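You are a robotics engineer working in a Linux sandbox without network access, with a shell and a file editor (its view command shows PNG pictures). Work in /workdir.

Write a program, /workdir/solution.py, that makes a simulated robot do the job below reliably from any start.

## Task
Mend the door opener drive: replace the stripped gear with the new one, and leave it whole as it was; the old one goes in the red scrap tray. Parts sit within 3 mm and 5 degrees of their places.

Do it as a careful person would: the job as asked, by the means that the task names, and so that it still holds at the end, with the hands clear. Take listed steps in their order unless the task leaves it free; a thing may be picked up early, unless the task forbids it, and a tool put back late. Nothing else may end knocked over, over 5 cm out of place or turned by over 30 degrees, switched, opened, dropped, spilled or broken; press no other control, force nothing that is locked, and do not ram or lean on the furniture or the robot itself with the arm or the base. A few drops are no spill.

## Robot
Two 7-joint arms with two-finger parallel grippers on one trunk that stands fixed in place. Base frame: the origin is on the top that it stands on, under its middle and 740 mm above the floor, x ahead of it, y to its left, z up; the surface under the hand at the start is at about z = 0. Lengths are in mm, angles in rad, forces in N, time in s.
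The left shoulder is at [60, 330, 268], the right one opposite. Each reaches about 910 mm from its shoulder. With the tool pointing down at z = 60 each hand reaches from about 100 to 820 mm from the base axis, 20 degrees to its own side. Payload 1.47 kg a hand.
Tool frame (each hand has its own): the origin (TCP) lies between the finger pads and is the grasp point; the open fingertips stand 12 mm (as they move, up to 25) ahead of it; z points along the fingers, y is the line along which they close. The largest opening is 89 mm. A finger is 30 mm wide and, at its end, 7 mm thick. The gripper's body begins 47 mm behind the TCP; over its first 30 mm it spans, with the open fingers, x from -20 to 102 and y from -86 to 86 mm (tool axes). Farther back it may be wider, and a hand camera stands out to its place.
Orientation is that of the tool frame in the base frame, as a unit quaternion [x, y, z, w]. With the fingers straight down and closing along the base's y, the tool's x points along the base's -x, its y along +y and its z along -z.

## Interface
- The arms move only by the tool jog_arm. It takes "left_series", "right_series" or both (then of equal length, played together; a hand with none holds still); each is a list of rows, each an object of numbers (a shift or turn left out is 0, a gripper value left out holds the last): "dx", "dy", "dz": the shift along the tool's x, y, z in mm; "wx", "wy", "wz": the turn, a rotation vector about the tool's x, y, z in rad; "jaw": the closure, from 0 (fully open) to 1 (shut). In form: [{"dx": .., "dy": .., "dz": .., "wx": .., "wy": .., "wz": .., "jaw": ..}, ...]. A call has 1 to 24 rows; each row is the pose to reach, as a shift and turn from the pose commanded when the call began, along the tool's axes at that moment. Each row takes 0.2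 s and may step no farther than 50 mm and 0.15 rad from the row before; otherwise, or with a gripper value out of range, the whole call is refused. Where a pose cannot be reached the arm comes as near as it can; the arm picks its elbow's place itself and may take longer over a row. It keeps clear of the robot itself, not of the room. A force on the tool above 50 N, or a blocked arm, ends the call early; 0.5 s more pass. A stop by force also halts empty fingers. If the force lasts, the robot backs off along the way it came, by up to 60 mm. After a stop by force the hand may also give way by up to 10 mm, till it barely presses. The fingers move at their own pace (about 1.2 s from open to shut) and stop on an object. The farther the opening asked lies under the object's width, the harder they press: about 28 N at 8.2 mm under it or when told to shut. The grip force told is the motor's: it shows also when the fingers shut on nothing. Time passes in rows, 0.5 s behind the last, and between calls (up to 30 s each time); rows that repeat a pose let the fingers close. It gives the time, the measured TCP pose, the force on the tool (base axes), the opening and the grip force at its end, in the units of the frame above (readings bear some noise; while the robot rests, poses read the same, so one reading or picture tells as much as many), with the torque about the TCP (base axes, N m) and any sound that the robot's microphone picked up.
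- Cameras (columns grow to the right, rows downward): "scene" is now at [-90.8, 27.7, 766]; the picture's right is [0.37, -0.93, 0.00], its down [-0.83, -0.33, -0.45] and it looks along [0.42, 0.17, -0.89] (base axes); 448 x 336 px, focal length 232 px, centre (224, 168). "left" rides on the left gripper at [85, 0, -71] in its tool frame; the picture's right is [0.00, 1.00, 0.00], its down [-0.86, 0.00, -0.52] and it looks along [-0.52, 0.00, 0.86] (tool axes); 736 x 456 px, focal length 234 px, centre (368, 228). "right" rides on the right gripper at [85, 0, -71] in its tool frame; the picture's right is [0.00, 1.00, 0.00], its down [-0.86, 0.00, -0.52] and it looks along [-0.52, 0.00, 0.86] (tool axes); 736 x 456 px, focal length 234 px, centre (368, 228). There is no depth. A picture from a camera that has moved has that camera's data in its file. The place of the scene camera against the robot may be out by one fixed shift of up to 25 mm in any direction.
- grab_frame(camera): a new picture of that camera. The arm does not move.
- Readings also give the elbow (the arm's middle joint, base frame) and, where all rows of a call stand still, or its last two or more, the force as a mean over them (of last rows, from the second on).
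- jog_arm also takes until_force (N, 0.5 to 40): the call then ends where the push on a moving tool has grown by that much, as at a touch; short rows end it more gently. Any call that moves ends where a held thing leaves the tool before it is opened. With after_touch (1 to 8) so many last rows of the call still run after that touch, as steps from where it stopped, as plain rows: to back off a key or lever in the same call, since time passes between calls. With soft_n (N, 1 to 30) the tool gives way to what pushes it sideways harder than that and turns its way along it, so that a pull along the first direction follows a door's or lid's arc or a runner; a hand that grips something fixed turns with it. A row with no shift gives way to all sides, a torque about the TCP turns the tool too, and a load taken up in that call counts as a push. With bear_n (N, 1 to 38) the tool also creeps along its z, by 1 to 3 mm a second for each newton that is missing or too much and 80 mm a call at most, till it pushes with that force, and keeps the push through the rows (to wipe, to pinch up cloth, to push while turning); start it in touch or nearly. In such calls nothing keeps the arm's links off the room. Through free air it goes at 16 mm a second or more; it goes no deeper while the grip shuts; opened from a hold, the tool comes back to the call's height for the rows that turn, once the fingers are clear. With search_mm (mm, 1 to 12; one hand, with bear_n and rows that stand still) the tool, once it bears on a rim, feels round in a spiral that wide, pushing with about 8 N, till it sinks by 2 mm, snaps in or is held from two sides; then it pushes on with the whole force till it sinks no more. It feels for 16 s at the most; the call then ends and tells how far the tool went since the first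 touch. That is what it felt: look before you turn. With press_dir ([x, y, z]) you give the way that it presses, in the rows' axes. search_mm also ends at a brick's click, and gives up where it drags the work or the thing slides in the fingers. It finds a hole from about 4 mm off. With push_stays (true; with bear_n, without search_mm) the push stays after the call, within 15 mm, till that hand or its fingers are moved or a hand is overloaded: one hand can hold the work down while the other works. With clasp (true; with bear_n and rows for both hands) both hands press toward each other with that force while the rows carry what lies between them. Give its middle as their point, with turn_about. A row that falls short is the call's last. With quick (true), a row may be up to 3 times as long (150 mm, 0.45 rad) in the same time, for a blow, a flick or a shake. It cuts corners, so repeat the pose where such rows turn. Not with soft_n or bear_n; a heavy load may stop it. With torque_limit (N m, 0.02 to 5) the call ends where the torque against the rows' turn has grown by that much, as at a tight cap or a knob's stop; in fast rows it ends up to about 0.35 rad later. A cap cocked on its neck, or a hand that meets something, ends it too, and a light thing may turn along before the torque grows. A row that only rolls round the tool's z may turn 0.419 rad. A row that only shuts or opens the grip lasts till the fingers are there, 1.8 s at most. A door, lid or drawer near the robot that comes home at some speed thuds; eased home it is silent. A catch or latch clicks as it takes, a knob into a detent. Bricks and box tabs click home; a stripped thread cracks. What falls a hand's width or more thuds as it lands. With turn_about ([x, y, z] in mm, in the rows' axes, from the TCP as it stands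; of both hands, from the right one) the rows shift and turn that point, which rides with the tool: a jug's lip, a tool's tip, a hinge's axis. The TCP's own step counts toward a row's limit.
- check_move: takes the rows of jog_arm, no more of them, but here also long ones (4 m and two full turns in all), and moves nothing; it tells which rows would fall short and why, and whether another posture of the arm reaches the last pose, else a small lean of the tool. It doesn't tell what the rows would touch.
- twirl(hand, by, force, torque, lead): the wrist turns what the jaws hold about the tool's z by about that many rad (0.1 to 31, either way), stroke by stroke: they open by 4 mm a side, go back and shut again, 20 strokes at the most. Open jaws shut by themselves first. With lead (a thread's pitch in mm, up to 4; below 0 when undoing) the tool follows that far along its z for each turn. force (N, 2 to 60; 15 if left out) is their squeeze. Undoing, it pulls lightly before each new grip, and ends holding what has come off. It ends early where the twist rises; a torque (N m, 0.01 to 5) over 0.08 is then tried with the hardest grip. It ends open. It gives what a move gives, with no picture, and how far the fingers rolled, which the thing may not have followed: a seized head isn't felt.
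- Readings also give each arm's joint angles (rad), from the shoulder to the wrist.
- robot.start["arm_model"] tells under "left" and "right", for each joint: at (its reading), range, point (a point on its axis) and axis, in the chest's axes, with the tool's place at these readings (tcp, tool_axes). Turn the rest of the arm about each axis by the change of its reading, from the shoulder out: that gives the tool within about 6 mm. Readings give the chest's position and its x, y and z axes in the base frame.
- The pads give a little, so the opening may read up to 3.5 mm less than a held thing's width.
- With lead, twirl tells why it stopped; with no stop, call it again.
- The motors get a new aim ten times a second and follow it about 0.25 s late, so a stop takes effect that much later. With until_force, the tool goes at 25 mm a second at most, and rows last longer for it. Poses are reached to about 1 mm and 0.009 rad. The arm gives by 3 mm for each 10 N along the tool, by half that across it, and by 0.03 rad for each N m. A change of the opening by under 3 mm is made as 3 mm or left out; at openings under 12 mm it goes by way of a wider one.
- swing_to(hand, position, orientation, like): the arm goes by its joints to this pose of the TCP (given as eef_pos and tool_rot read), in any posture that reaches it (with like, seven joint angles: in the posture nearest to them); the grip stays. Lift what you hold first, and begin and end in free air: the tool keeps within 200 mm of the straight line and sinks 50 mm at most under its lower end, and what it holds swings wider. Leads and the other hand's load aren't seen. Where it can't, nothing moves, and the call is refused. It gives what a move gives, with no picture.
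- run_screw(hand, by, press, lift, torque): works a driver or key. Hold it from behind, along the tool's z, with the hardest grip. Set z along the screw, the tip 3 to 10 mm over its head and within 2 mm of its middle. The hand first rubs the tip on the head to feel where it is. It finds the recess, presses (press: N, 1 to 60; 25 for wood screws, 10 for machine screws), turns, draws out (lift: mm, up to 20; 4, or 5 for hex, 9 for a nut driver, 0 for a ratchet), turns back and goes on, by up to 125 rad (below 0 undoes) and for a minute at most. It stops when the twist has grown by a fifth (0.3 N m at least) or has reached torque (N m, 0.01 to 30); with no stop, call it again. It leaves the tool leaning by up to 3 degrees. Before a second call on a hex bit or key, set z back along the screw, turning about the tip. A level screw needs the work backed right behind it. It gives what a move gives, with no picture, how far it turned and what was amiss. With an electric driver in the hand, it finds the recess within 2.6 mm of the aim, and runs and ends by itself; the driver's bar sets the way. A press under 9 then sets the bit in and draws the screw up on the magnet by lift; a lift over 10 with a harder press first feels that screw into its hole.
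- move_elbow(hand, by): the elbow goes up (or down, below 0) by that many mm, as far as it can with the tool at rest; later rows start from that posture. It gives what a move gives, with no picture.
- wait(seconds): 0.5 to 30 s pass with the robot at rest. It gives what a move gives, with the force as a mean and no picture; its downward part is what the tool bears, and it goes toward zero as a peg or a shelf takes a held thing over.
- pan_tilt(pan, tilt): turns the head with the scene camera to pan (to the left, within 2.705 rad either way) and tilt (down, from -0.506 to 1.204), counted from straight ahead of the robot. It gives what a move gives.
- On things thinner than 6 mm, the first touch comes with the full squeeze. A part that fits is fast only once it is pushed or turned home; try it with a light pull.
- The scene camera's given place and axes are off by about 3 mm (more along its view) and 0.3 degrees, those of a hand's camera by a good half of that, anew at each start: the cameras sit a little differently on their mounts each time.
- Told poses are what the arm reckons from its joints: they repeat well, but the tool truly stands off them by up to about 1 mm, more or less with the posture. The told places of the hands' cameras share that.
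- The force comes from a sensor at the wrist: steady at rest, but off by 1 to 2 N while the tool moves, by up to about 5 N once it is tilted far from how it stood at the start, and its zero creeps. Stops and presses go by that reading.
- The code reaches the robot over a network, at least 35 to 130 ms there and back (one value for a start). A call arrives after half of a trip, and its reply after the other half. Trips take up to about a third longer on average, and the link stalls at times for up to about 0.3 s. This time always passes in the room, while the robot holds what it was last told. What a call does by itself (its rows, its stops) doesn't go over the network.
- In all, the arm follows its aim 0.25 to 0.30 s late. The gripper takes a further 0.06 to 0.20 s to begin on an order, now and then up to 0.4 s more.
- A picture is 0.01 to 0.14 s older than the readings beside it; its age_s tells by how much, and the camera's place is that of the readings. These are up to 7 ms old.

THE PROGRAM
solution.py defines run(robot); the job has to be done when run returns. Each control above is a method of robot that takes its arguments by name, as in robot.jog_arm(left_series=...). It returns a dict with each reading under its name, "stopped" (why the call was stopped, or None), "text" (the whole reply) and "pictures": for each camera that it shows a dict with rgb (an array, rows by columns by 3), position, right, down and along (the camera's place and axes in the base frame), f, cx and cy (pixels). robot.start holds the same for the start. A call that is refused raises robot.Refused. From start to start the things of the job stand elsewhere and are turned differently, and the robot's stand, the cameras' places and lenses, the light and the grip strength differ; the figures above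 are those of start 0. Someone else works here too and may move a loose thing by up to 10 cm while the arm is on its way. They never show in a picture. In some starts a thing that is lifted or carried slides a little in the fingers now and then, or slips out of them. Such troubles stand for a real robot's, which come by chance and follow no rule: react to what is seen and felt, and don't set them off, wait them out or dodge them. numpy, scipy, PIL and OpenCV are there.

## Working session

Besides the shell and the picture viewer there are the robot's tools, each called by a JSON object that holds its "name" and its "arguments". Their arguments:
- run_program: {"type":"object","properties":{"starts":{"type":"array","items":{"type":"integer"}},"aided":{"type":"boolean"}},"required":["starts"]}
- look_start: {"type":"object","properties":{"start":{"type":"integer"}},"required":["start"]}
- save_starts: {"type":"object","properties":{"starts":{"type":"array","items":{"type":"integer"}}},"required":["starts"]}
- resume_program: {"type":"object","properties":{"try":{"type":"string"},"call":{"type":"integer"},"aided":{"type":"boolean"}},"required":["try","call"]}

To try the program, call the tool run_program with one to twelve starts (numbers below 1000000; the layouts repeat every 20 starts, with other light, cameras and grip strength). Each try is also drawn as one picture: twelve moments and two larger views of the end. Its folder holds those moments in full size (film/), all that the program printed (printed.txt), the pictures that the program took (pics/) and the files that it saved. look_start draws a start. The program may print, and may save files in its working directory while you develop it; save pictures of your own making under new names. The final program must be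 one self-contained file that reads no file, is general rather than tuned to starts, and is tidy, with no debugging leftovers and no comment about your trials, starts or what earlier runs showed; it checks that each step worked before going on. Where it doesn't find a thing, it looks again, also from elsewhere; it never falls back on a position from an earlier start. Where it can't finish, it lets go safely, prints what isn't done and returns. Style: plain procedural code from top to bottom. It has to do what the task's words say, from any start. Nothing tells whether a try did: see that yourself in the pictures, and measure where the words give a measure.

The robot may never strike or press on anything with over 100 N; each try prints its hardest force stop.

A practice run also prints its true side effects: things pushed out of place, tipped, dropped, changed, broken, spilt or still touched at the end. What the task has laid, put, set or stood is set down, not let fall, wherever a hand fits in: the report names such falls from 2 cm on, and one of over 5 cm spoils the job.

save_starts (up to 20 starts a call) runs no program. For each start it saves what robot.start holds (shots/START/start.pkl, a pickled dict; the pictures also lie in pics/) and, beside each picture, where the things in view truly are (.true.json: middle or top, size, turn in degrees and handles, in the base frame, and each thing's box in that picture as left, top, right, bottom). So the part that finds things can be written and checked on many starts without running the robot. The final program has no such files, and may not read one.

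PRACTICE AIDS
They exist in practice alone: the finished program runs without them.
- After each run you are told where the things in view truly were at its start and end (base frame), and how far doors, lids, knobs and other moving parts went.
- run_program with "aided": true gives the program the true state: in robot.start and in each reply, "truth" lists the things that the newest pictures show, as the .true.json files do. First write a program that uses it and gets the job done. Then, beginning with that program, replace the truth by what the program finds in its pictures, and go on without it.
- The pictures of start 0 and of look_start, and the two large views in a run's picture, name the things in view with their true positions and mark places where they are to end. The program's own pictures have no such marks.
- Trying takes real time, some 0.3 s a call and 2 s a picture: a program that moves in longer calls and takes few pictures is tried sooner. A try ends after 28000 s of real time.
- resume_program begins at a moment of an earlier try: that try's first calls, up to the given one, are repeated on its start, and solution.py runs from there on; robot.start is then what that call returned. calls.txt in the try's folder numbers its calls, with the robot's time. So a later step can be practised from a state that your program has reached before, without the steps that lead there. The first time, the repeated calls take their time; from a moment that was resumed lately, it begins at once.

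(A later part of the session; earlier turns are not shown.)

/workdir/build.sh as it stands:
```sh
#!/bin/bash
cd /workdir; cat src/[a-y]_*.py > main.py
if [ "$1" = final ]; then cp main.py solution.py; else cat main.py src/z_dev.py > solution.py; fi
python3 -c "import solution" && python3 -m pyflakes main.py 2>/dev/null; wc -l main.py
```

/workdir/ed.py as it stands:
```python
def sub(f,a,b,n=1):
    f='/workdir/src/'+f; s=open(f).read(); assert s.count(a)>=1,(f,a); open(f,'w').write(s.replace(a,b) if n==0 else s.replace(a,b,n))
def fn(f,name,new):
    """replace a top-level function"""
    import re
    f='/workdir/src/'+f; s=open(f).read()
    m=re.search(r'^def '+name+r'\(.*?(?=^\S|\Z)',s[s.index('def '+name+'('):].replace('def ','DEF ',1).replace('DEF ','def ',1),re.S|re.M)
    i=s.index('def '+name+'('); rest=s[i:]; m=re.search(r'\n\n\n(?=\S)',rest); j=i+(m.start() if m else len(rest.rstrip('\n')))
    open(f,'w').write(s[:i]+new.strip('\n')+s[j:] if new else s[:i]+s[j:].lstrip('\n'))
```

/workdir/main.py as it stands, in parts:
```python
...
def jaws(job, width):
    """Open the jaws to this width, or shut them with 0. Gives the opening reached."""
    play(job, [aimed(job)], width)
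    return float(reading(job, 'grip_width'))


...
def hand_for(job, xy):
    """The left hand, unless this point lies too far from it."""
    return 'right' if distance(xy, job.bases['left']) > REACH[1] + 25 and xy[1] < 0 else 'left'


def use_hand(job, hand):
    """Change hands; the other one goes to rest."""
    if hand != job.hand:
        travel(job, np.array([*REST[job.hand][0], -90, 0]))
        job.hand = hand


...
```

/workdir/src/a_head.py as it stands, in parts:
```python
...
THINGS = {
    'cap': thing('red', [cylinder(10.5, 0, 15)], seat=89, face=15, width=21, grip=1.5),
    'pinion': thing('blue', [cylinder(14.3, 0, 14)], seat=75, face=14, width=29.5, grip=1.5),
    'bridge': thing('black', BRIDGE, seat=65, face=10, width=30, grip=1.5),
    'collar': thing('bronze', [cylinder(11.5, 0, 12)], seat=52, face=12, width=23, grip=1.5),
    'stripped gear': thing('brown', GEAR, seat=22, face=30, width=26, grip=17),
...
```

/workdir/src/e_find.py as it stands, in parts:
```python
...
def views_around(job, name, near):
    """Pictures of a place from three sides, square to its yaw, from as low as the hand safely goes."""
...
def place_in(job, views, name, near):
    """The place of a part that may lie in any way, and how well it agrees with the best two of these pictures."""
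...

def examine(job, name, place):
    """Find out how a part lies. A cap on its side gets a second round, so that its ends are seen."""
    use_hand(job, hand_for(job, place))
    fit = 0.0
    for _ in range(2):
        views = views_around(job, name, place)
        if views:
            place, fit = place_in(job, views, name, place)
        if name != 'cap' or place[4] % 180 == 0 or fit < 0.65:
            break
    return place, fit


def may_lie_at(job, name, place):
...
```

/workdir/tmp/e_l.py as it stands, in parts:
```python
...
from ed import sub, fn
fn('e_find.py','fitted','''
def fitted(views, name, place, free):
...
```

```bash
cd /workdir && cat src/f_job.py
```

```text
# ---------------------------------------------------------------- handling the parts

PITCHES = (-25, 0, 20, 40, 55)     # the hand's body stays clear of the mat between the first and the last
SLACK = 18                         # the jaws open so much wider than the part; where room is short, half of it


def on_its_side(name, place):
    return THINGS[name].height <= 15 and abs(wrap(place[4], 180)) > 45


def hold_on(name, place, yaw, pitch=0, shift=0, slack=SLACK):
    """A way to hold a part, with the fingers shifted along it if need be.

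    width: the jaws' opening on the part; twist: its yaw against the hand's; slant: the hand's pitch
    against it; righting: the pitch that brings it the nearest to upright.
    """
    item = THINGS[name]
    twist = 90 if on_its_side(name, place) and abs(wrap(yaw - place[3], 180)) > 45 else 0
    tilt = place[4] if abs(wrap(yaw + twist - place[3])) < 90 else -place[4]
    middle, axis = place[:3] + [0, 0, item.height / 2], turn(yaw, tilt)[:, 2]
    if item.height <= 15:       # a small part is taken low down, however it lies
        width, slope = item.height if twist else item.width, 0
        point = np.array([*place[:2], lowest(name, place) + item.grip])
    elif abs(tilt) < 60:
        width, slope, point = item.width, tilt, middle + axis * (item.grip - item.height / 2)
    else:                       # a gear that lies upside down is taken by its rim
        width, slope, point = 2 * item.half[1] + 2, 0, middle + axis * (12 - item.height / 2)
    sine = np.sin(np.radians(pitch - slope))
    tip = point + turn(yaw, slope) @ [shift - 13 * sine, 0, 15 * abs(sine)]
    slant = wrap(pitch - tilt, 180 if name in ('collar', 'pinion') else 360)
    return SimpleNamespace(pose=np.array([*tip - TIP * tool_axes(yaw, pitch)[:, 2], yaw, pitch]),
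                           width=width, opening=min(width + slack, OPEN), slack=slack, shift=shift, twist=twist,
                           slant=slant, righting=0 if twist else np.clip(slant, PITCHES[0], PITCHES[-1]))


def tray_poses(job, hand, pitch):
    """The poses over the tray's middle part that a hand at this pitch reaches, the easiest first."""
    tray, options = job.places['tray'], []
    for along, across in np.ndindex(3, 3):
        xy = tray[:3] + turn(tray[3]) @ [25 * along - 25, 8 * across - 8, 0]
        low, high = yaw_range(job, hand, xy)
        for yaw in np.linspace(low, high, 18):
            pose = np.array([*xy[:2], TRAVEL, yaw, pitch])
            strain = stretch(job, hand, pose)
            if strain < 10:
                options.append((max(strain, -25) + 0.3 * distance(xy, tray) + 0.05 * abs(yaw + 90), pose))
    return [pose for _, pose in sorted(options, key=lambda entry: entry[0])]


def serves(job, goal, hand, hold):
    """Whether a part held in this way can go straight to its goal."""
    if hold.shift or hold.twist:
        return False
    if goal == 'tray':
        return abs(hold.slant) < 26 and bool(tray_poses(job, hand, hold.slant))
    return hand == 'left' and hold.slant == 0


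def holds_in_reach(job, hand, name):
    """All the holds on a loose part that this hand can take."""
    place = job.places[name]
    low, high = yaw_range(job, hand, place)
    if is_round(name) and abs(wrap(place[4], 180)) <= 5:
        step = 15
    else:
        step = 90 if on_its_side(name, place) else 180
    yaws = [yaw for yaw in place[3] + np.arange(-720, 721, step) if low - 20 <= yaw <= high + 25]
    shifts = (-9, 9) if is_round(name) else (-50, -28, 28, 50)
    ways = [(pitch, 0) for pitch in PITCHES] + [(0, shift) for shift in shifts]
    holds = [hold_on(name, place, yaw, pitch, shift, slack)
             for yaw in yaws for pitch, shift in ways for slack in (SLACK, SLACK / 2)]
    return [hold for hold in holds if stretch(job, hand, hold.pose) < 15 and not (hold.twist and hold.pose[4])]


def merit(job, name, hand, hold, room):
    """How well a hold keeps off other things, suits the arm, rights the part and differs from what has failed."""
    place, pose = job.places[name], hold.pose
    gap = clearance(room, pose, hand_shape(hold.opening)) - 4 * len(job.failed_tilts)
    roomy = (min(gap, 12) if gap > 0 else 6 * gap - 70) - 0.6 * (SLACK - hold.slack)
    turned = 0.03 * abs(pose[3] - usual_pose(job, hand, place)[3]) + 0.01 * abs(wrap(pose[3] - place[3]))
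    handy = 4 * (hand == job.hand) - turned - 0.12 * abs(pose[4]) - 0.2 * max(0, stretch(job, hand, pose) + 20)
    useful = -0.6 * abs(hold.slant - hold.righting) - 6 * (hold.slant > 30) - np.sqrt(abs(hold.shift))
    failed = sum(4 * (abs(pose[3] - other[3]) < 55) + 12 * (distance(pose, other) + abs(pose - other)[3:].sum() < 7)
                 for other in job.failed_poses)
    return roomy + handy + useful - failed


def choose_hold(job, name, goal):
    """Take the hand and choose the hold that get at a loose part best."""
    if name == 'bridge' and abs(job.places[name][4]) > 90:
        raise Unfinished('the bridge lies upside down, and is too long to be tipped over')
    room, options, direct = room_without(job, name), [], {}
    for hand in REST:
        for hold in holds_in_reach(job, hand, name):
            kind = (hand, hold.slant, hold.shift, hold.twist)
            if kind not in direct:
                direct[kind] = serves(job, goal, hand, hold)
            options.append((merit(job, name, hand, hold, room) + 12 * direct[kind], hand, hold))
    for _, hand, hold in sorted(options, key=lambda entry: -entry[0])[:120]:
        use_hand(job, hand)
        if can_travel(job, hold.pose):
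            return hold
    raise Unfinished(f'the {name} lies where no hand can get at it')


def grasp(job, name, hold):
    """Go down on a part that lies below the hand, and shut the jaws on it, and on nothing else."""
    place, pose = job.places[name], hold.pose
    settle(job)
    blocked = lower(job, pose[2], slow=6, force=4.0) and reading(job, 'eef_pos')[2] > pose[2] + 3.5
    if blocked or not -2 < jaws(job, 0) - hold.width < 1.5:
        jaws(job, hold.opening)
        job.failed_tilts.append(place[4])
        raise Setback(f'the fingers met something over the {name}' if blocked else f'the jaws missed the {name}')
    job.held, job.hold, job.failed_tilts = name, hold, []
    job.offset = tool_axes(*pose[3:]).T @ (place[:3] + [0, 0, THINGS[name].height / 2] - reading(job, 'eef_pos'))
    job.offset[1] = 0


def shows_off_by(job):
    """How far along the tool's x the part in the fingers shows from its place."""
    place = job.places[job.held]
    seen, fit = match([look_for(job, job.held)], job.held, place, [0, 1])
    return (seen - place)[:3] @ tool_axes(aimed(job)[3])[:, 0] if fit > 0.7 else 0.0


def let_go(job):
    job.held = None
    jaws(job, min(job.hold.width + SLACK, OPEN))


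def take_off_shaft(job, name):
    """Grip the top part of the stack without straining the shaft, and draw it off."""
    use_hand(job, 'left')
    travel(job, shaft_pose(job), THINGS[name].width + SLACK)
    unloaded, seat = reading(job, 'wrist_force'), seat_of(job, name)
    job.places[name] = seat
    grasp(job, name, hold_on(name, seat, aimed(job)[3]))
    across = tool_axes(aimed(job)[3])[:, 1]
    for _ in range(3):
        strain = (reading(job, 'wrist_force') - unloaded) @ across
        if abs(strain) < 3.5:
            break
        move(job, aimed(job)[:3] + across * strain / 7)
    job.places['drive'][:2] += across[:2] * ((reading(job, 'eef_pos') - seat[:3]) @ across)
    job.on_shaft.remove(name)
    if name in CLICKING:
        move(job, z=aimed(job)[2] + 16, step=2.0)
    rise(job)


def pick_up(job, name, goal):
    """Close in on a loose part while it is seen to lie still, check how it sits in the fingers, and lift it."""
    hold = choose_hold(job, name, goal)
    travel(job, hold.pose, hold.opening)
    for height, allowed in ((TRAVEL, 20), (hold.pose[2] + 28, 8)):
        if lower(job, height):
            raise Setback(f'the fingers met something on the way down to the {name}')
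        look_again(job, name, allowed)
        yaw, pitch = aimed(job)[3:]
        if not is_round(name):
            yaw += wrap(job.places[name][3] - yaw, 180)
        hold = hold_on(name, job.places[name], yaw, pitch, hold.shift, hold.slack)
        move_to(job, changed(hold.pose, z=aimed(job)[2]))
    unloaded = reading(job, 'wrist_force')
    grasp(job, name, hold)
    if hold.slant == pitch == hold.shift == 0:
        job.offset[0] += shows_off_by(job) - job.misread.get(name, 0)
        if abs(job.offset[0]) > 8:
            job.misread.pop(name, None)
            let_go(job)
            raise Setback(f'the {name} sits badly in the fingers')
    gripped = aimed(job)[2]
    rise(job, gripped + 16)
    if (unloaded - reading(job, 'wrist_force'))[2] > 1.9:
        lower(job, gripped, slow=16)
        let_go(job)
        job.failed_tilts.append(job.places[name][4])
        raise Setback(f'something else came up with the {name}')
    rise(job)


def resting_pose(job, xy, level, yaw):
    """The pose at which the held part, as upright as it gets, or else a finger meets this level at xy."""
    pose = np.array([0, 0, 0, yaw, job.hold.righting], float)
    place = held_place(job, pose)
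    axes = tool_axes(*pose[3:])
    finger = TIP * axes[2, 2] - 15 * abs(axes[2, 0])
    return changed(pose, xy[:2] - place[:2], level - min(lowest(job.held, place), finger))


def set_down(job, pose, level):
    """Lower the held part till it stands, and let it go. Tells whether it got there."""
    travel(job, pose)
    if not lower(job, pose[2] - 6, slow=16) or reading(job, 'eef_pos')[2] > pose[2] + 10:
        rise(job)
        return False
    job.places[job.held] = changed(held_place(job), z=level)
    if job.hold.slant == job.hold.shift == 0:       # its place is known by feel, so this shows the camera's error
        job.misread[job.held] = shows_off_by(job)
    let_go(job)
    rise(job)
    return True


def check_set_down(job, name):
    """See that a part stayed where it was let go. One that was held aslant may have tipped either way."""
    if job.hold.slant:
        search(job, name)
    else:
        look_again(job, name, 20)


def spots_on_mat(job, goal):
    """Poses that put the held part on a roomy spot from where it can go on to its goal, the best first."""
    name, start, end = job.held, aimed(job), job.places['tray' if goal == 'tray' else 'drive']
    room = room_without(job, name)
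    part = (np.vstack(placed(name, held_place(job, start))) - start[:3]) @ tool_axes(*start[3:])
    shape = np.vstack([hand_shape(job.hold.width + SLACK), part])
    spots = GRID[::6, ::6][((room[1] > 15) & job.mat & (GRID[..., 0] >= 165))[::6, ::6]]
    for hand in {job.hand, hand_for(job, end)}:
        radius = distance(spots, job.bases[hand])
        spots = spots[(radius > REACH[0] + 25) & (radius < REACH[1] - 25)]
    options = []
    detours = (distance(spots, start) + distance(spots, end)) / 2
    for xy, detour in zip(spots[np.argsort(detours)], np.sort(detours)[:400]):
        low, high = yaw_range(job, job.hand, xy)
        usual = usual_pose(job, job.hand, xy)[3]
        cluttered = (room[1][cells(np.linspace(start[:2], xy, 20))] < 15).mean()
        for aside in np.arange(-180, 181, 45) if job.hold.slant else [0]:
            pose = resting_pose(job, xy, 0, usual + aside)
            if not low <= pose[3] <= high or stretch(job, job.hand, pose) >= 0:
                continue
            gap = clearance(room, changed(pose, z=pose[2] + 1), shape)
            if abs(job.hold.slant - pose[4]) > 40:      # the part will be taken again from the other side
                next_hold = changed(pose, xy, 36, pitch=PITCHES[0] + PITCHES[-1] - pose[4])
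                gap = min(gap, clearance(room, next_hold, shape))
            if gap > 5:
                options.append((min(gap, 40) - (0.07 + 0.1 * cluttered) * detour - 0.03 * abs(aside), pose))
    return [pose for _, pose in sorted(options, key=lambda entry: -entry[0])]


def put_on_mat(job, goal):
    name, tried = job.held, []
    for pose in spots_on_mat(job, goal):
        if len(tried) < 12 and all(distance(pose, other) > 45 for other in tried):
            tried.append(pose)
            if can_travel(job, pose) and set_down(job, pose, 0):
                check_set_down(job, name)
                return
    raise Unfinished(f'there is no room on the mat for the {name}')


def tray_stayed(job):
    """Look whether the tray still stands at its place; if not, find it anew."""
    seen, fit = match([look(job)], 'tray', job.places['tray'], [0, 1, 3])
    if fit > 0.55 and distance(seen, job.places['tray']) < 15:
        job.places['tray'] = seen
        return True
    search(job, 'tray')
    return False


def put_in_tray(job):
    """Set the held part down in the tray, or else on the mat."""
    name = job.held
    for _ in range(3):
        tray = job.places['tray']
        pose = next((pose for pose in tray_poses(job, job.hand, job.hold.slant)[:12] if can_travel(job, pose)), None)
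        if pose is None:
            break
        short = changed(pose, pose[:2] - 70 * tool_axes(pose[3])[:2, 0])
        travel(job, short if can_travel(job, short) else pose)
        if tray_stayed(job):
            pose = resting_pose(job, pose + job.places['tray'] - tray, FLOOR, pose[3])
            if can_travel(job, pose) and set_down(job, pose, FLOOR):
                tray_stayed(job)
                check_set_down(job, name)
                return
    put_on_mat(job, 'tray')


def put_on_shaft(job):
    """Feel the held part onto the shaft, slide it down to its seat and let it go."""
    name, seat = job.held, THINGS[job.held].seat
    pose = resting_pose(job, job.places['drive'], seat, shaft_pose(job)[3])
    travel(job, pose)
    unloaded, job.sounds, reached = reading(job, 'wrist_force'), '', np.inf
    for attempt in range(6):
        lower(job, pose[2] - 3, slow=SHAFT_TOP + 10 - seat, force=6.0 if attempt else 3.0)
        foot = held_place(job)[2]
        if foot > min(SHAFT_TOP - 2.5, max(reached - 1, seat + 6)):
            play(job, [aimed(job)] * 3, bear_n=8, search_mm=5)
        elif foot > seat + 2.5:
            move(job, aimed(job)[:2] + (reading(job, 'wrist_force') - unloaded)[:2] / 7)
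        reached = held_place(job)[2]
        if distance(reading(job, 'eef_pos'), pose) > THINGS[name].half[1] - 2.5:
            raise Setback(f'the {name} went down beside the shaft')
        if reached < seat + (6 if attempt else 2.5):
            job.places[name] = seat_of(job, name)
            job.on_shaft.append(name)
            let_go(job)
            return
    raise Setback(f'the {name} would not go down the shaft')


def press_home(job, name):
    """Press on the top part of the stack with the fingertips. Tells whether it sits on its seat."""
    width = 0 if name == 'cap' else 17
    level, clear = THINGS[name].seat + THINGS[name].face + TIP, SHAFT_TOP + TIP + 14
    rise(job, clear)
    if distance(aimed(job), job.places['drive']) > 10:
        travel(job, shaft_pose(job))
    move_to(job, shaft_pose(job, clear), width)
    jaws(job, width)
    settle(job)
    unloaded, heard_before, job.sounds = reading(job, 'wrist_force'), job.sounds, ''
    touched = lower(job, level - 5, slow=14)
    first = aimed(job)
    if touched and first[2] < level + 8:
        for _ in range(18):
            force = reading(job, 'wrist_force') - unloaded
            if force[2] > 42 or ('snap' in job.sounds if name in CLICKING else force[2] > 6):
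                break
            move(job, aimed(job)[:2] + force[:2] / 7, aimed(job)[2] - 1.8)
    proud = reading(job, 'eef_pos')[2] - level
    clicked = proud < 1.3 and 'snap' in heard_before + job.sounds
    move(job, first, first[2] + 2, step=4.0)
    rise(job)
    return touched and abs(proud) < 2.5 and (clicked or name not in CLICKING)


# ---------------------------------------------------------------- the job

def recover(job, name, goal):
    """After a setback: put the part down if it is still held, and find out where and how it lies."""
    if job.held:
        rise(job)
        put_on_mat(job, goal)
    else:
        jaws(job, min(max(reading(job, 'grip_width'), THINGS[name].width) + 8, OPEN))
        rise(job)
    if name in job.on_shaft:
        job.on_shaft.remove(name)
    elif distance(job.places[name], job.places['drive']) < 8:       # let go over the shaft, so it can be felt there
        job.on_shaft.append(name)
        return
    search(job, name)


def lies_at(job, name, goal):
    """Whether a loose part is as good as brought to its goal."""
    place = job.places[name]
    if goal == 'tray':
        return beyond('tray', job.places['tray'], place) < -30 and lowest(name, place) < FLOOR + 3
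    upright = place[2] < 2 and place[4] == 0
    return goal == 'mat' and upright and beyond('drive', job.places['drive'], place) > 30


def next_move(job, name, goal):
    """Take a part one move nearer to its goal. Tells whether it was there already."""
    if name in job.on_shaft:
        if goal == 'shaft' and press_home(job, name):
            return True
        take_off_shaft(job, name)
    elif lies_at(job, name, goal):
        return True
    else:
        pick_up(job, name, goal)
    if goal == 'mat' or not serves(job, goal, job.hand, job.hold):
        put_on_mat(job, goal)
    elif goal == 'shaft':
        put_on_shaft(job)
    else:
        put_in_tray(job)
    return False


def bring(job, name, goal):
    """Take a part from wherever it is to the 'mat', the 'tray' or the 'shaft'."""
    trouble, dead_ends, job.failed_poses, job.failed_tilts = None, 0, [], []
    for _ in range(24):
        try:
            if isinstance(trouble, Unfinished):     # from another posture there may be a way after all
                take_posture(job)
            if trouble:
                recover(job, name, goal)
            trouble = None
            if next_move(job, name, goal):
                return
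        except (Setback, Unfinished) as reason:
            dead_ends += isinstance(reason, Unfinished)
            if dead_ends > 2:
                raise
            print(reason)
            trouble = reason
            job.failed_poses.append(aimed(job))
    raise Unfinished(f'the {name} could not be brought to the {goal}')


def withdraw(job):
    """Set down what is still held, on the mat or else right below, and take the hand clear."""
    for attempt in range(3):
        try:
            if job.held and attempt == 0:
                put_on_mat(job, 'mat')
            elif job.held:
                lower(job, TIP)
                let_go(job)
            rise(job, 260)
            return
        except (Unfinished, Setback, job.robot.Refused) as reason:
            print(reason)


def run(robot):
    start = robot.start
    job = SimpleNamespace(
        robot=robot, last=start, sounds='', hand='left',
        bases={hand: np.add(start['arm_model'][hand]['point'][0], start['chest position'])[:2] for hand in REST},
        aim={hand: np.zeros(5) for hand in REST}, axes={},      # each hand's commanded pose
        held=None, hold=None, offset=None,                      # the part in the fingers, and how it sits there
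        misread={},                                             # the camera's error on each part in the fingers
        places={}, on_shaft=STACK + ['stripped gear'],
        mat=None, others=None,                                  # maps: bare mat, and the height of other things
        failed_poses=[], failed_tilts=[])                       # what went wrong with the part in hand
    steps = [(name, 'mat') for name in STACK] + [('stripped gear', 'tray')]
    steps += [(name, 'shaft') for name in ['new gear'] + STACK[::-1]]
    try:
        for hand in ('right', 'left'):
            job.hand = hand
            take_posture(job)
        survey(job)
        measure_drive(job)
        while steps:
            bring(job, *steps[0])
            steps.pop(0)
        print('The drive is mended, and the stripped gear lies in the tray.')
    except (Unfinished, Setback, robot.Refused) as reason:
        print(f'Stopped: {reason}. Not done:', ', '.join(f'{name} to the {goal}' for name, goal in steps))
    withdraw(job)
```

```bash
cd /workdir && cat ed.py && cat src/z_dev.py && cat tmp/sum.sh
```

```text
def sub(f,a,b,n=1):
    f='/workdir/src/'+f; s=open(f).read(); assert s.count(a)>=1,(f,a); open(f,'w').write(s.replace(a,b) if n==0 else s.replace(a,b,n))
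def fn(f,name,new):
    """replace a top-level function"""
    import re
    f='/workdir/src/'+f; s=open(f).read()
    m=re.search(r'^def '+name+r'\(.*?(?=^\S|\Z)',s[s.index('def '+name+'('):].replace('def ','DEF ',1).replace('DEF ','def ',1),re.S|re.M)
    i=s.index('def '+name+'('); rest=s[i:]; m=re.search(r'\n\n\n(?=\S)',rest); j=i+(m.start() if m else len(rest.rstrip('\n')))
    open(f,'w').write(s[:i]+new.strip('\n')+s[j:] if new else s[:i]+s[j:].lstrip('\n'))


# ================= development wrapper (never part of the final program)
import pickle, sys, traceback
np.set_printoptions(suppress=True, precision=1, linewidth=200)
_TN = {'cap': 'red shaft cap', 'pinion': 'blue limit pinion', 'bridge': 'bearing bridge', 'collar': 'bronze thrust collar', 'stripped gear': 'stripped gear', 'new gear': 'new gear', 'tray': 'red scrap tray'}
_D = SimpleNamespace(n=0, pics=0, job=None, log=None, T={})
def _log(*a):
    print(*a, file=_D.log); _D.log.flush()
class _Robot:
    def __init__(self, r): self._r = r; self.start = r.start; self.Refused = r.Refused
    def __getattr__(self, k):
        f = getattr(self._r, k)
        def call(**kw):
            r = f(**kw); _D.n += 1
            fr = sys._getframe(1); st = []
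            while fr and len(st) < 9:
                if fr.f_code.co_name not in ('play', 'w', 'run', 'move', 'move_to', '<genexpr>', 'note', '_run', 'bring', 'next_move'): st.append(fr.f_code.co_name)
                if fr.f_code.co_name == 'run': break
                fr = fr.f_back
            job = _D.job; h = job.hand if job else 'left'
            if k == 'grab_frame':
                _D.pics += 1; pic = r['pictures'][kw['camera']]; t = r.get('truth')
                t = t.get('things', t) if isinstance(t, dict) else t
                _D.T = {x['name']: x for x in t or []}
                nm = 'v%03d' % _D.n
                pickle.dump(dict(pic=pic, truth=t, hand=h, last={a: b for a, b in job.last.items() if a not in ('pictures', 'truth', 'arm_model')}), open(nm + '.pkl', 'wb'))
                cv2.imwrite(nm + '.png', pic['rgb'][:, :, ::-1])
                x = _D.T.get(_TN.get(getattr(_D, 'name', None)))
                _log(_D.n, 'PIC', '<'.join(st[1:3]), '' if x is None else 'true %s %s tilt %s yaw %s' % (x['centre'], x['foot_top_z'], x['tilt'], x['yaw']), r.get('heard') or '', ('INHAND %s' % (np.array(x['centre']) - held_place(job)[:3] - [0, 0, THINGS[job.held].height / 2])) if x and job.held else '')
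            elif k == 'check_move':
                if 'every row' not in r['text']: _log(_D.n, 'check', r['text'][:160].replace('\n', ' | '))
            else:
                s = r.get('stopped') or ''
                ex = {a: b for a, b in r.items() if 'went since' in a}
                _log(_D.n, r.get('t'), '<'.join(st[:3]) + (' ELBOW %s' % r[h + '_elbow'] if k == 'move_elbow' else ''), h[0], np.array(r[h + '_eef_pos']), 'F', np.array(r[h + '_wrist_force']), 'w', r[h + '_grip_width'], 'TOUCH' if 'as was asked' in s else s[:150], r.get('heard') or '', *ex.values())
            return r
        return call
def _wrap(name, before=None, after=None):
    f = globals()[name]
    def w(job, *a, **k):
        _D.job = job
        if before: before(job, *a)
        try: r = f(job, *a, **k)
        except (Setback, Unfinished) as e:
            if not getattr(e, 'logged', 0): e.logged = 1; _log('!!', type(e).__name__, e); print('@%d' % _D.n, end=' ')
            raise
        if after: after(job, r, *a)
        return r
    globals()[name] = w
def _bring(job, name, goal): _D.name = name; _log('==', name, goal)
_wrap('take_posture'); _wrap('play')
_wrap('bring', _bring)
_wrap('survey', None, lambda job, r: (_log('   survey', job.places), np.save('map.npy', np.array([job.mat, job.others]).astype(np.float16))))
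_wrap('measure_drive', None, lambda job, r: _log('   drive', job.places['drive']))
_wrap('look_again', None, lambda job, r, name, a: _log('   seen', name, job.places[name]))
_wrap('place_in', lambda job, views, name, near: _log('   examine', name, near), lambda job, r, *a: _log('   examined', r[0], round(r[1], 2)))
_wrap('set_down', lambda job, pose, level: _log('   spot', pose, 'slant', job.hold.slant))
_wrap('choose_hold', None, lambda job, r, *a: _log('   hold', job.hand, r.pose, 'w', r.width, 'slack', r.slack, 'shift', r.shift, 'twist', r.twist, 'slant', round(r.slant)))
_wrap('pick_up', None, lambda job, r, *a: _log('   offset', job.offset, 'misread', round(job.misread.get(job.held, 0), 1))); _wrap('grasp'); _wrap('put_on_shaft'); _wrap('search')
_wrap('press_home', None, lambda job, r, *a: _log('   home', r))
def _peek(job, *a):
    if _D.aided: look(job)
_wrap('let_go', _peek)
_wrap('recover', _peek)
_wrap('travel', None, lambda job, r, *a: job.held and _peek(job))
import os, re
try: _MODE = open('/workdir/mode.txt').read().split()
except Exception: _MODE = []
def _dump(tag, name, job, views):
    x = _D.T.get(_TN[name])
    pickle.dump(dict(name=name, views=[{k: v for k, v in vars(w).items() if k not in ('masks', 'truth')} for w in views], truth=x, drive=job.places['drive'], tray=job.places['tray'], on_shaft=list(job.on_shaft), near=_D.near), open('ex_%s_%03d.pkl' % (tag, _D.n), 'wb'))
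    _log('   DUMP', name, x and (x['centre'], x['foot_top_z'], x['tilt'], x['yaw']))
def _va(job, name, near): _D.near = near
_wrap('views_around', _va, lambda job, r, name, near: _dump(name.replace(' ', ''), name, job, r))
def _crowd(job, rng, kind):
    """lay the part (upright or on its side) next to the tray or another part, by pushing it there"""
    name = job.held; room = room_without(job, name); lie = kind.startswith('side')
    others = ['tray'] if 'tray' in kind else [n for n in STACK if n != name and n not in job.on_shaft]
    for _ in range(3000):
        o = others[rng.integers(len(others))]; p = job.places[o]; k = rng.integers(4)
        n = turn(p[3] + 90 * k + (rng.uniform(0, 90) if is_round(o) else 0))[:2, 0]; t = np.array([-n[1], n[0]])
        edge = p[:2] + n * THINGS[o].half[k % 2] + t * rng.uniform(-.5, .5) * THINGS[o].half[1 - k % 2] * (not is_round(o))
        xy = edge + n * 62; a = np.degrees(np.arctan2(n[1], n[0]))
        yaw = a + (90 if name == 'bridge' else rng.choice([0, 90, 90, 45, 135])) + 180 * rng.integers(-3, 2)
        lo, hi = yaw_range(job, job.hand, xy); pose = np.array([0, 0, 0, yaw, (57 if name == 'cap' else 62) * lie], float)
        pl = held_place(job, pose); ax = tool_axes(*pose[3:])
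        pose = changed(pose, xy - pl[:2], 2 - min(lowest(name, pl), TIP * ax[2, 2] - 15 * abs(ax[2, 0])))
        py = lo + 20 + (a + 90 - lo - 20) % 180; push = np.array([*xy + n * 40, TIP + 5, py, 0])
        if lo + 30 < yaw < hi and stretch(job, job.hand, pose) < 0 and stretch(job, job.hand, push) < 0 and job.mat[cells(xy)] and xy[0] > 130 and clearance(room, pose, hand_shape(40)) > 8 and clearance(room, push, hand_shape(0)) > 8 and room[1][cells(xy)] > (50 if name == 'bridge' else 35) and can_travel(job, pose): break
    else: _log('   NO CROWD'); return _drop(job, rng, 'flat')
    travel(job, pose); lower(job, pose[2], slow=8); job.held = None; jaws(job, job.hold.width + 12); rise(job)
    travel(job, changed(push, xy, z=TRAVEL), 0); look(job); x = _D.T.get(_TN[name]); c = np.array(x['centre'][:2]) if x else xy
    push[:2] = c + n * 32; travel(job, push, 0); lower(job, push[2])
    r = THINGS[name].half[1]; gap = rng.uniform(0, 5)
    move(job, c + n * ((edge - c) @ n + 2 * r + 11 + gap - (6 if lie and abs(wrap(yaw - a, 180)) < 20 else 0)), step=2.0, until_force=1.5); move(job, aimed(job)[:2] + 4 * n); rise(job); jaws(job, 50); look(job)
    job.places[name] = np.array([*edge + n * r, 0, yaw, 0]); x = _D.T.get(_TN[name])
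    _log('   INJECT', name, kind, o, 'edge', edge, 'normal', round(a), 'axis', round(wrap(yaw - a, 180)), 'true', x and (x['centre'], x['tilt'], round(float((np.array(x['centre'][:2]) - edge) @ n), 1)))
def _drop(job, rng, kind):
    if kind.startswith(('side', 'up')): return _crowd(job, rng, kind)
    d = job.places['drive']; name = job.held
    a = np.radians(rng.uniform(80, 200)); u = np.array([np.cos(a), np.sin(a)])
    if kind == 'drive': pose = changed(aimed(job), d[:2] + u * rng.uniform(3, 85), z=TRAVEL)
    else:
        room = room_without(job, name); sp = GRID[::6, ::6][((room[1] > 60) & job.mat & (GRID[..., 0] >= 200))[::6, ::6]]
        sp = sp[(distance(sp, job.bases[job.hand]) > 290) & (distance(sp, job.bases[job.hand]) < 560)]; sp = sp[np.argsort(distance(sp, d))[:120]]
        pose = changed(usual_pose(job, job.hand, sp[rng.integers(len(sp))]), pitch=0 if kind == 'flat' else rng.uniform(20, 70))
        if kind == 'over':
            sp = sp[distance(sp, job.bases[job.hand]) > 400]
            for xy in sp[rng.permutation(len(sp))][:12]:
                v = xy - job.bases[job.hand]; pose = np.array([*xy, 160, np.degrees(np.arctan2(v[1], v[0])) - 180, 108])
                if clearance(room, pose, hand_shape(50)) > 10 and can_travel(job, pose): break
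        if not can_travel(job, pose): pose[4] = -pose[4] / 2
    travel(job, pose)
    job.places[name] = held_place(job); job.held = None
    _log('   INJECT', name, kind, pose)
    jaws(job, job.hold.width + 12)
    if kind == 'over': move(job, z=230); travel(job, usual_pose(job, job.hand, job.places[name], 230))
def _collect(job, name, goal):
    rng = _D.rng; _D.name = name; _log('==', name, goal)
    if goal == 'shaft' and name != 'new gear': return
    try:
        take_off_shaft(job, name) if name in job.on_shaft else pick_up(job, name, goal)
        _drop(job, rng, 'drive' if rng.random() < 0.6 else 'tumble')
        travel(job, usual_pose(job, job.hand, job.places[name], 300)); look(job)
        x = _D.T.get(_TN[name])
        if x is None: _log('   NOT SEEN'); return
        near = np.array([*np.array(x['centre'][:2]) + rng.normal(0, 5, 2), 0, 0, 0]); job.places[name] = near
        travel(job, usual_pose(job, job.hand, near, TRAVEL + 50)); look(job)
        views_around(job, name, near)
    except Setback as e:
        job.held = None; jaws(job, 50); rise(job)
        if name in job.on_shaft: raise Unfinished('blocked')
if 'collect' in _MODE: bring = _collect
_INJ = [m.replace('_', ' ').split(':')[1:] for m in _MODE if m.startswith('drop:')]
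_ONLY = [n.replace('_', ' ') for m in _MODE if m.startswith('only:') for n in m.split(':')[1:]]
def _inject(job, *a):
    for e in _INJ:
        if e[0] == job.held and e[1] == _D.goal:
            _INJ.remove(e); kind = e[2] if e[2] != 'any' else ['drive', 'tumble', 'flat'][_D.rng.integers(3)]
            _drop(job, _D.rng, kind); jaws(job, 0); raise Setback('INJECTED drop')
_wrap('put_on_mat', _inject); _wrap('put_on_shaft', _inject); _wrap('put_in_tray', _inject)
_b2 = bring
def bring(job, name, goal):
    _D.goal = goal
    if _ONLY and name not in _ONLY: return
    if _ONLY and name == 'new gear' and 'stripped gear' not in _ONLY:
        _D.name = name; pick_up(job, name, 'mat'); _D.goal = 'mat'
        try: put_on_mat(job, 'mat')
        except Setback: recover(job, name, 'mat')
        goal = 'mat'; _D.name = name
    _b2(job, name, goal)
_run = run
def run(robot):
    _D.log = open('log.txt', 'w'); _D.aided = 'truth' in robot.start
    _D.rng = np.random.default_rng(int(robot.start['pictures']['left']['rgb'].sum()))
    try: _run(_Robot(robot))
    except Exception:
        _log(traceback.format_exc()); raise
    if _D.aided:
        look(_D.job)
        for n in ('cap', 'pinion', 'bridge', 'collar', 'new gear', 'stripped gear'):
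            x = _D.T.get(_TN[n]); _log('END', n, x and (x['centre'], x['foot_top_z'], x['tilt'], x['yaw']))
#!/bin/bash
# summary of a run's logs; second arg = extra pattern
for d in /workdir/runs/$1_start*; do echo "## $(basename $d) t=$(grep -E '^[0-9]+ [0-9.]+ ' $d/log.txt | tail -1 | cut -d' ' -f2)"; grep -E "^!!|Traceback|Error|home False|examined${2:+|$2}" $d/log.txt | sed 's/np.float64//g; s/array//g' | tr -s ' ' | cut -c1-170; done
```

```bash
cd /workdir && cp -r src tmp/src_v3_backup && python3 - <<'E'
from ed import *
fn('e_find.py','examine','''
def examine(job, name, place):
    """Find out how a part lies. A cap on its side gets a second round, so that its ends are seen."""
    use_hand(job, hand_for(job, place))
    views, fit = [], 0.0
    for _ in range(2):
        views += views_around(job, name, place)
        if views:
            place, fit = place_in(job, views, name, place)
        if name != 'cap' or place[4] % 180 == 0 or fit < 0.65:
            break
    return place, fit
''')
sub('f_job.py','''    if blocked or not -2 < jaws(job, 0) - hold.width < 1.5:
''','''    width = np.inf if blocked else jaws(job, 0)
    if hold.twist and width > THINGS[name].width - 2:       # it does not lie on its side after all
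        hold.width = THINGS[name].width
    if not -2 < width - hold.width < 1.5:
''')
for f in ('f_job.py','e_find.py'):
    sub(f,'failed_tilts','failed_grips',0)
sub('f_job.py','''failed_poses=[], failed_grips=[])                       # what went wrong with the part in hand''','''failed_poses=[], failed_grips=[])                       # the hand's poses and the part's tilts at setbacks''')
E
grep -n "failed_" src/*.py
: > mode.txt; ./build.sh
```

```text
src/e_find.py:99:    return 0.045 * (tilt != 0) + 0.08 * sum((tilt == 0) == (abs(failed) < 60) for failed in job.failed_grips)
src/f_job.py:80:    gap = clearance(room, pose, hand_shape(hold.opening)) - 4 * len(job.failed_grips)
src/f_job.py:86:                 for other in job.failed_poses)
src/f_job.py:118:        job.failed_grips.append(place[4])
src/f_job.py:120:    job.held, job.hold, job.failed_grips = name, hold, []
src/f_job.py:183:        job.failed_grips.append(job.places[name][4])
src/f_job.py:386:    trouble, dead_ends, job.failed_poses, job.failed_grips = None, 0, [], []
src/f_job.py:402:            job.failed_poses.append(aimed(job))
src/f_job.py:431:        failed_poses=[], failed_grips=[])                       # the hand's poses and the part's tilts at setbacks
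1227 main.py
```

{"name": "run_program", "arguments": {"starts": [84,85,86,87,88,89,90,91,92,93,94,95]}}

```text
start 84: the program ran to its end; ended at 493 s after 307 calls; force stops 0; side effects: none; picture: runs/028_start84/film.png
truly, at the start (base frame, mm): new gear middle [181.0, 217.0, 15.0], turned 52.0 degrees; blue limit pinion middle [330.0, 150.0, 82.0], turned -90.0 degrees; bearing bridge middle [330.0, 150.0, 75.0], turned -90.0 degrees; red shaft cap middle [330.0, 150.0, 97.0], turned -90.0 degrees; stripped gear middle [330.0, 150.0, 37.0], turned -90.0 degrees; scrap tray top [343.0, -215.0, 4.0], turned -111.0 degrees; leaflet middle [548.0, 84.0, 133.0], turned -90.0 degrees; red scrap tray middle [343.0, -215.0, 13.0], turned -111.0 degrees
truly, at the end (base frame, mm): new gear middle [330.0, 150.0, 37.0], turned 22.0 degrees; bearing bridge middle [330.0, 150.0, 75.0], turned -90.0 degrees; red shaft cap middle [330.0, 150.0, 97.0], turned -90.0 degrees; stripped gear middle [344.0, -215.0, 19.0], turned -103.0 degrees; scrap tray top [343.0, -215.0, 4.0], turned -111.0 degrees; leaflet middle [548.0, 84.0, 133.0], turned -90.0 degrees; red scrap tray middle [343.0, -215.0, 13.0], turned -111.0 degrees
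The drive is mended, and the stripped gear lies in the tray.

start 85: the program ran to its end; ended at 445 s after 280 calls; force stops 0; side effects: none; picture: runs/028_start85/film.png
truly, at the start (base frame, mm): new gear middle [351.0, 359.0, 15.0], turned -125.0 degrees; blue limit pinion middle [330.0, 50.0, 82.0], turned -90.0 degrees; bearing bridge middle [330.0, 50.0, 75.0], turned -90.0 degrees; red shaft cap middle [330.0, 50.0, 97.0], turned -90.0 degrees; stripped gear middle [330.0, 50.0, 37.0], turned -90.0 degrees; scrap tray top [335.0, -312.0, 4.0], turned -56.0 degrees; leaflet middle [536.0, 170.0, 133.0], turned -87.0 degrees; red scrap tray middle [335.0, -312.0, 13.0], turned -56.0 degrees
truly, at the end (base frame, mm): new gear middle [330.0, 50.0, 37.0], turned -125.0 degrees; bronze thrust collar middle [330.0, 50.0, 58.0], turned -90.0 degrees; bearing bridge middle [330.0, 50.0, 75.0], turned -90.0 degrees; red shaft cap middle [330.0, 50.0, 97.0], turned -90.0 degrees; stripped gear middle [334.0, -310.0, 19.0], turned -97.0 degrees; scrap tray top [335.0, -312.0, 4.0], turned -56.0 degrees; leaflet middle [536.0, 170.0, 133.0], turned -87.0 degrees; red scrap tray middle [335.0, -312.0, 13.0], turned -56.0 degrees
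The drive is mended, and the stripped gear lies in the tray.

start 86: the program ran to its end; ended at 403 s after 248 calls; force stops 0; side effects: none; picture: runs/028_start86/film.png
truly, at the start (base frame, mm): new gear middle [489.0, 219.0, 15.0], turned -77.0 degrees; blue limit pinion middle [380.0, 0.0, 82.0], turned -90.0 degrees; bearing bridge middle [380.0, 0.0, 75.0], turned -90.0 degrees; red shaft cap middle [380.0, 0.0, 97.0], turned -90.0 degrees; stripped gear middle [380.0, 0.0, 37.0], turned -90.0 degrees; scrap tray top [228.0, -202.0, 4.0], turned -70.0 degrees; leaflet middle [656.0, -75.0, 133.0], turned -90.0 degrees; red scrap tray middle [228.0, -202.0, 13.0], turned -70.0 degrees
truly, at the end (base frame, mm): new gear middle [380.0, 0.0, 37.0], turned -82.0 degrees; bearing bridge middle [380.0, 0.0, 75.0], turned -90.0 degrees; red shaft cap middle [380.0, 0.0, 97.0], turned -90.0 degrees; stripped gear middle [228.0, -199.0, 19.0], turned -112.0 degrees; scrap tray top [228.0, -202.0, 4.0], turned -70.0 degrees; leaflet middle [656.0, -75.0, 133.0], turned -90.0 degrees; red scrap tray middle [228.0, -202.0, 13.0], turned -70.0 degrees
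The drive is mended, and the stripped gear lies in the tray.

start 87: the program ran to its end; ended at 390 s after 245 calls; force stops 0; side effects: none; picture: runs/028_start87/film.png
truly, at the start (base frame, mm): new gear middle [425.0, 261.0, 15.0], turned -15.0 degrees; blue limit pinion middle [380.0, 0.0, 82.0], turned -90.0 degrees; bearing bridge middle [380.0, 0.0, 75.0], turned -90.0 degrees; red shaft cap middle [380.0, 0.0, 97.0], turned -90.0 degrees; stripped gear middle [380.0, 0.0, 37.0], turned -90.0 degrees; scrap tray top [186.0, -196.0, 4.0], turned -107.0 degrees; leaflet middle [606.0, 67.0, 133.0], turned -89.0 degrees; red scrap tray middle [186.0, -196.0, 13.0], turned -107.0 degrees
truly, at the end (base frame, mm): new gear middle [380.0, 0.0, 37.0], turned -48.0 degrees; bearing bridge middle [380.0, 0.0, 75.0], turned -90.0 degrees; red shaft cap middle [380.0, 0.0, 97.0], turned -90.0 degrees; stripped gear middle [184.0, -194.0, 19.0], turned -118.0 degrees; scrap tray top [186.0, -196.0, 4.0], turned -107.0 degrees; leaflet middle [606.0, 67.0, 133.0], turned -89.0 degrees; red scrap tray middle [186.0, -196.0, 13.0], turned -107.0 degrees
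The drive is mended, and the stripped gear lies in the tray.

start 88: the program ran to its end; ended at 414 s after 259 calls; force stops 0; side effects: none; picture: runs/028_start88/film.png
truly, at the start (base frame, mm): new gear middle [446.0, 272.0, 15.0], turned -134.0 degrees; blue limit pinion middle [380.0, 100.0, 82.0], turned -90.0 degrees; bearing bridge middle [380.0, 100.0, 75.0], turned -90.0 degrees; red shaft cap middle [380.0, 100.0, 97.0], turned -90.0 degrees; stripped gear middle [380.0, 100.0, 37.0], turned -90.0 degrees; scrap tray top [335.0, -248.0, 4.0], turned -114.0 degrees; red scrap tray middle [335.0, -248.0, 13.0], turned -114.0 degrees; leaflet middle [659.0, 122.0, 133.0], turned -88.0 degrees
truly, at the end (base frame, mm): new gear middle [380.0, 100.0, 37.0], turned -135.0 degrees; bearing bridge middle [380.0, 100.0, 75.0], turned -90.0 degrees; red shaft cap middle [380.0, 100.0, 97.0], turned -89.0 degrees; stripped gear middle [328.0, -244.0, 19.0], turned -106.0 degrees; scrap tray top [335.0, -248.0, 4.0], turned -114.0 degrees; leaflet middle [659.0, 122.0, 133.0], turned -88.0 degrees; red scrap tray middle [335.0, -248.0, 13.0], turned -114.0 degrees
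The drive is mended, and the stripped gear lies in the tray.

start 89: the program ran to its end; ended at 418 s after 251 calls; force stops 0; side effects: none; picture: runs/028_start89/film.png
truly, at the start (base frame, mm): new gear middle [303.0, 529.0, 15.0], turned -7.0 degrees; blue limit pinion middle [330.0, 300.0, 82.0], turned -90.0 degrees; bearing bridge middle [330.0, 300.0, 75.0], turned -90.0 degrees; red shaft cap middle [330.0, 300.0, 97.0], turned -90.0 degrees; stripped gear middle [330.0, 300.0, 37.0], turned -90.0 degrees; scrap tray top [177.0, -9.0, 4.0], turned -76.0 degrees; leaflet middle [595.0, 320.0, 133.0], turned -92.0 degrees; red scrap tray middle [177.0, -9.0, 13.0], turned -76.0 degrees; hinge middle [647.0, -232.0, 4.0], turned -60.0 degrees
truly, at the end (base frame, mm): new gear middle [330.0, 300.0, 37.0], turned -8.0 degrees; bearing bridge middle [330.0, 300.0, 75.0], turned -90.0 degrees; red shaft cap middle [330.0, 300.0, 97.0], turned -89.0 degrees; stripped gear middle [177.0, -12.0, 19.0], turned -111.0 degrees; scrap tray top [177.0, -9.0, 4.0], turned -76.0 degrees; leaflet middle [595.0, 320.0, 133.0], turned -92.0 degrees; red scrap tray middle [177.0, -9.0, 13.0], turned -76.0 degrees
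The drive is mended, and the stripped gear lies in the tray.

start 90: the program ran to its end; ended at 407 s after 256 calls; force stops 0; side effects: none; picture: runs/028_start90/film.png
truly, at the start (base frame, mm): new gear middle [325.0, 491.0, 15.0], turned 89.0 degrees; blue limit pinion middle [330.0, 300.0, 82.0], turned -90.0 degrees; bearing bridge middle [330.0, 300.0, 75.0], turned -90.0 degrees; red shaft cap middle [330.0, 300.0, 97.0], turned -90.0 degrees; stripped gear middle [330.0, 300.0, 37.0], turned -90.0 degrees; scrap tray top [228.0, 10.0, 4.0], turned -121.0 degrees; leaflet middle [615.0, 392.0, 133.0], turned -93.0 degrees; red scrap tray middle [228.0, 10.0, 13.0], turned -121.0 degrees
truly, at the end (base frame, mm): new gear middle [330.0, 300.0, 37.0], turned 83.0 degrees; blue limit pinion middle [330.0, 300.0, 82.0], turned -77.0 degrees; bearing bridge middle [330.0, 300.0, 75.0], turned -90.0 degrees; red shaft cap middle [330.0, 300.0, 97.0], turned -90.0 degrees; stripped gear middle [229.0, 10.0, 19.0], turned -102.0 degrees; scrap tray top [228.0, 10.0, 4.0], turned -121.0 degrees; leaflet middle [615.0, 392.0, 133.0], turned -93.0 degrees; red scrap tray middle [228.0, 10.0, 13.0], turned -121.0 degrees
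The drive is mended, and the stripped gear lies in the tray.

start 91: the program ran to its end; ended at 390 s after 248 calls; force stops 0; side effects: none; picture: runs/028_start91/film.png
truly, at the start (base frame, mm): new gear middle [287.0, 279.0, 15.0], turned 67.0 degrees; blue limit pinion middle [330.0, 50.0, 82.0], turned -90.0 degrees; bearing bridge middle [330.0, 50.0, 75.0], turned -90.0 degrees; red shaft cap middle [330.0, 50.0, 97.0], turned -90.0 degrees; stripped gear middle [330.0, 50.0, 37.0], turned -90.0 degrees; scrap tray top [235.0, -246.0, 4.0], turned -102.0 degrees; leaflet middle [607.0, 45.0, 133.0], turned -88.0 degrees; red scrap tray middle [235.0, -246.0, 13.0], turned -102.0 degrees
truly, at the end (base frame, mm): new gear middle [330.0, 50.0, 37.0], turned 72.0 degrees; bearing bridge middle [330.0, 50.0, 75.0], turned -90.0 degrees; red shaft cap middle [330.0, 50.0, 97.0], turned -90.0 degrees; stripped gear middle [236.0, -246.0, 19.0], turned -113.0 degrees; scrap tray top [235.0, -246.0, 4.0], turned -102.0 degrees; leaflet middle [607.0, 45.0, 133.0], turned -88.0 degrees; red scrap tray middle [235.0, -246.0, 13.0], turned -102.0 degrees
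The drive is mended, and the stripped gear lies in the tray.

start 92: the program ran to its end; ended at 415 s after 259 calls; force stops 0; side effects: none; picture: runs/028_start92/film.png
truly, at the start (base frame, mm): new gear middle [336.0, 473.0, 15.0], turned -109.0 degrees; blue limit pinion middle [330.0, 300.0, 82.0], turned -90.0 degrees; bearing bridge middle [330.0, 300.0, 75.0], turned -90.0 degrees; red shaft cap middle [330.0, 300.0, 97.0], turned -90.0 degrees; stripped gear middle [330.0, 300.0, 37.0], turned -90.0 degrees; scrap tray top [197.0, -7.0, 4.0], turned -53.0 degrees; leaflet middle [614.0, 403.0, 133.0], turned -91.0 degrees; red scrap tray middle [197.0, -7.0, 13.0], turned -53.0 degrees; hinge middle [647.0, -232.0, 4.0], turned -60.0 degrees
truly, at the end (base frame, mm): new gear middle [330.0, 300.0, 37.0], turned -108.0 degrees; bearing bridge middle [330.0, 300.0, 75.0], turned -90.0 degrees; red shaft cap middle [330.0, 300.0, 97.0], turned -91.0 degrees; stripped gear middle [198.0, -6.0, 19.0], turned -108.0 degrees; scrap tray top [197.0, -7.0, 4.0], turned -53.0 degrees; leaflet middle [614.0, 403.0, 133.0], turned -91.0 degrees; red scrap tray middle [197.0, -7.0, 13.0], turned -53.0 degrees
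The drive is mended, and the stripped gear lies in the tray.

start 93: the program ran to its end; ended at 458 s after 276 calls; force stops 0; side effects: none; picture: runs/028_start93/film.png
truly, at the start (base frame, mm): new gear middle [181.0, 203.0, 15.0], turned 171.0 degrees; blue limit pinion middle [330.0, 200.0, 82.0], turned -90.0 degrees; bearing bridge middle [330.0, 200.0, 75.0], turned -90.0 degrees; red shaft cap middle [330.0, 200.0, 97.0], turned -90.0 degrees; stripped gear middle [330.0, 200.0, 37.0], turned -90.0 degrees; scrap tray top [169.0, 1.0, 4.0], turned -67.0 degrees; leaflet middle [589.0, 119.0, 133.0], turned -88.0 degrees; ear defenders middle [600.0, 750.0, 41.0], turned -70.0 degrees; red scrap tray middle [169.0, 1.0, 13.0], turned -67.0 degrees
truly, at the end (base frame, mm): new gear middle [330.0, 200.0, 37.0], turned -174.0 degrees; bearing bridge middle [330.0, 200.0, 75.0], turned -90.0 degrees; red shaft cap middle [330.0, 200.0, 97.0], turned -90.0 degrees; stripped gear middle [166.0, 3.0, 19.0], turned -112.0 degrees; scrap tray top [169.0, 1.0, 4.0], turned -67.0 degrees; leaflet middle [589.0, 119.0, 133.0], turned -88.0 degrees; red scrap tray middle [169.0, 1.0, 13.0], turned -67.0 degrees
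The drive is mended, and the stripped gear lies in the tray.

start 94: the program ran to its end; ended at 598 s after 384 calls; force stops 0; side effects: none; picture: runs/028_start94/film.png
truly, at the start (base frame, mm): new gear middle [259.0, 227.0, 15.0], turned 30.0 degrees; blue limit pinion middle [330.0, 50.0, 82.0], turned -90.0 degrees; bearing bridge middle [330.0, 50.0, 75.0], turned -90.0 degrees; red shaft cap middle [330.0, 50.0, 97.0], turned -90.0 degrees; stripped gear middle [330.0, 50.0, 37.0], turned -90.0 degrees; scrap tray top [247.0, -243.0, 4.0], turned -113.0 degrees; leaflet middle [598.0, -1.0, 133.0], turned -92.0 degrees; red scrap tray middle [247.0, -243.0, 13.0], turned -113.0 degrees
truly, at the end (base frame, mm): new gear middle [330.0, 50.0, 37.0], turned 21.0 degrees; bearing bridge middle [330.0, 50.0, 75.0], turned -90.0 degrees; red shaft cap middle [330.0, 50.0, 97.0], turned -90.0 degrees; stripped gear middle [245.0, -242.0, 19.0], turned -112.0 degrees; scrap tray top [247.0, -243.0, 4.0], turned -113.0 degrees; leaflet middle [598.0, -1.0, 133.0], turned -92.0 degrees; red scrap tray middle [247.0, -243.0, 13.0], turned -113.0 degrees
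@74 the collar slipped out of the fingers
@238 the collar is no longer where it was
The drive is mended, and the stripped gear lies in the tray.

start 95: the program ran to its end; ended at 388 s after 255 calls; force stops 0; side effects: none; picture: runs/028_start95/film.png
truly, at the start (base frame, mm): new gear middle [469.0, 255.0, 15.0], turned -111.0 degrees; blue limit pinion middle [380.0, 0.0, 82.0], turned -90.0 degrees; bearing bridge middle [380.0, 0.0, 75.0], turned -90.0 degrees; red shaft cap middle [380.0, 0.0, 97.0], turned -90.0 degrees; stripped gear middle [380.0, 0.0, 37.0], turned -90.0 degrees; scrap tray top [261.0, -323.0, 4.0], turned -71.0 degrees; red scrap tray middle [261.0, -323.0, 13.0], turned -71.0 degrees; leaflet middle [654.0, 72.0, 133.0], turned -93.0 degrees
truly, at the end (base frame, mm): new gear middle [380.0, 0.0, 37.0], turned -122.0 degrees; bearing bridge middle [380.0, 0.0, 75.0], turned -90.0 degrees; red shaft cap middle [380.0, 0.0, 97.0], turned -90.0 degrees; stripped gear middle [253.0, -298.0, 19.0], turned -112.0 degrees; scrap tray top [261.0, -323.0, 4.0], turned -71.0 degrees; leaflet middle [654.0, 72.0, 133.0], turned -93.0 degrees; red scrap tray middle [261.0, -323.0, 13.0], turned -71.0 degrees
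The drive is mended, and the stripped gear lies in the tray.
```

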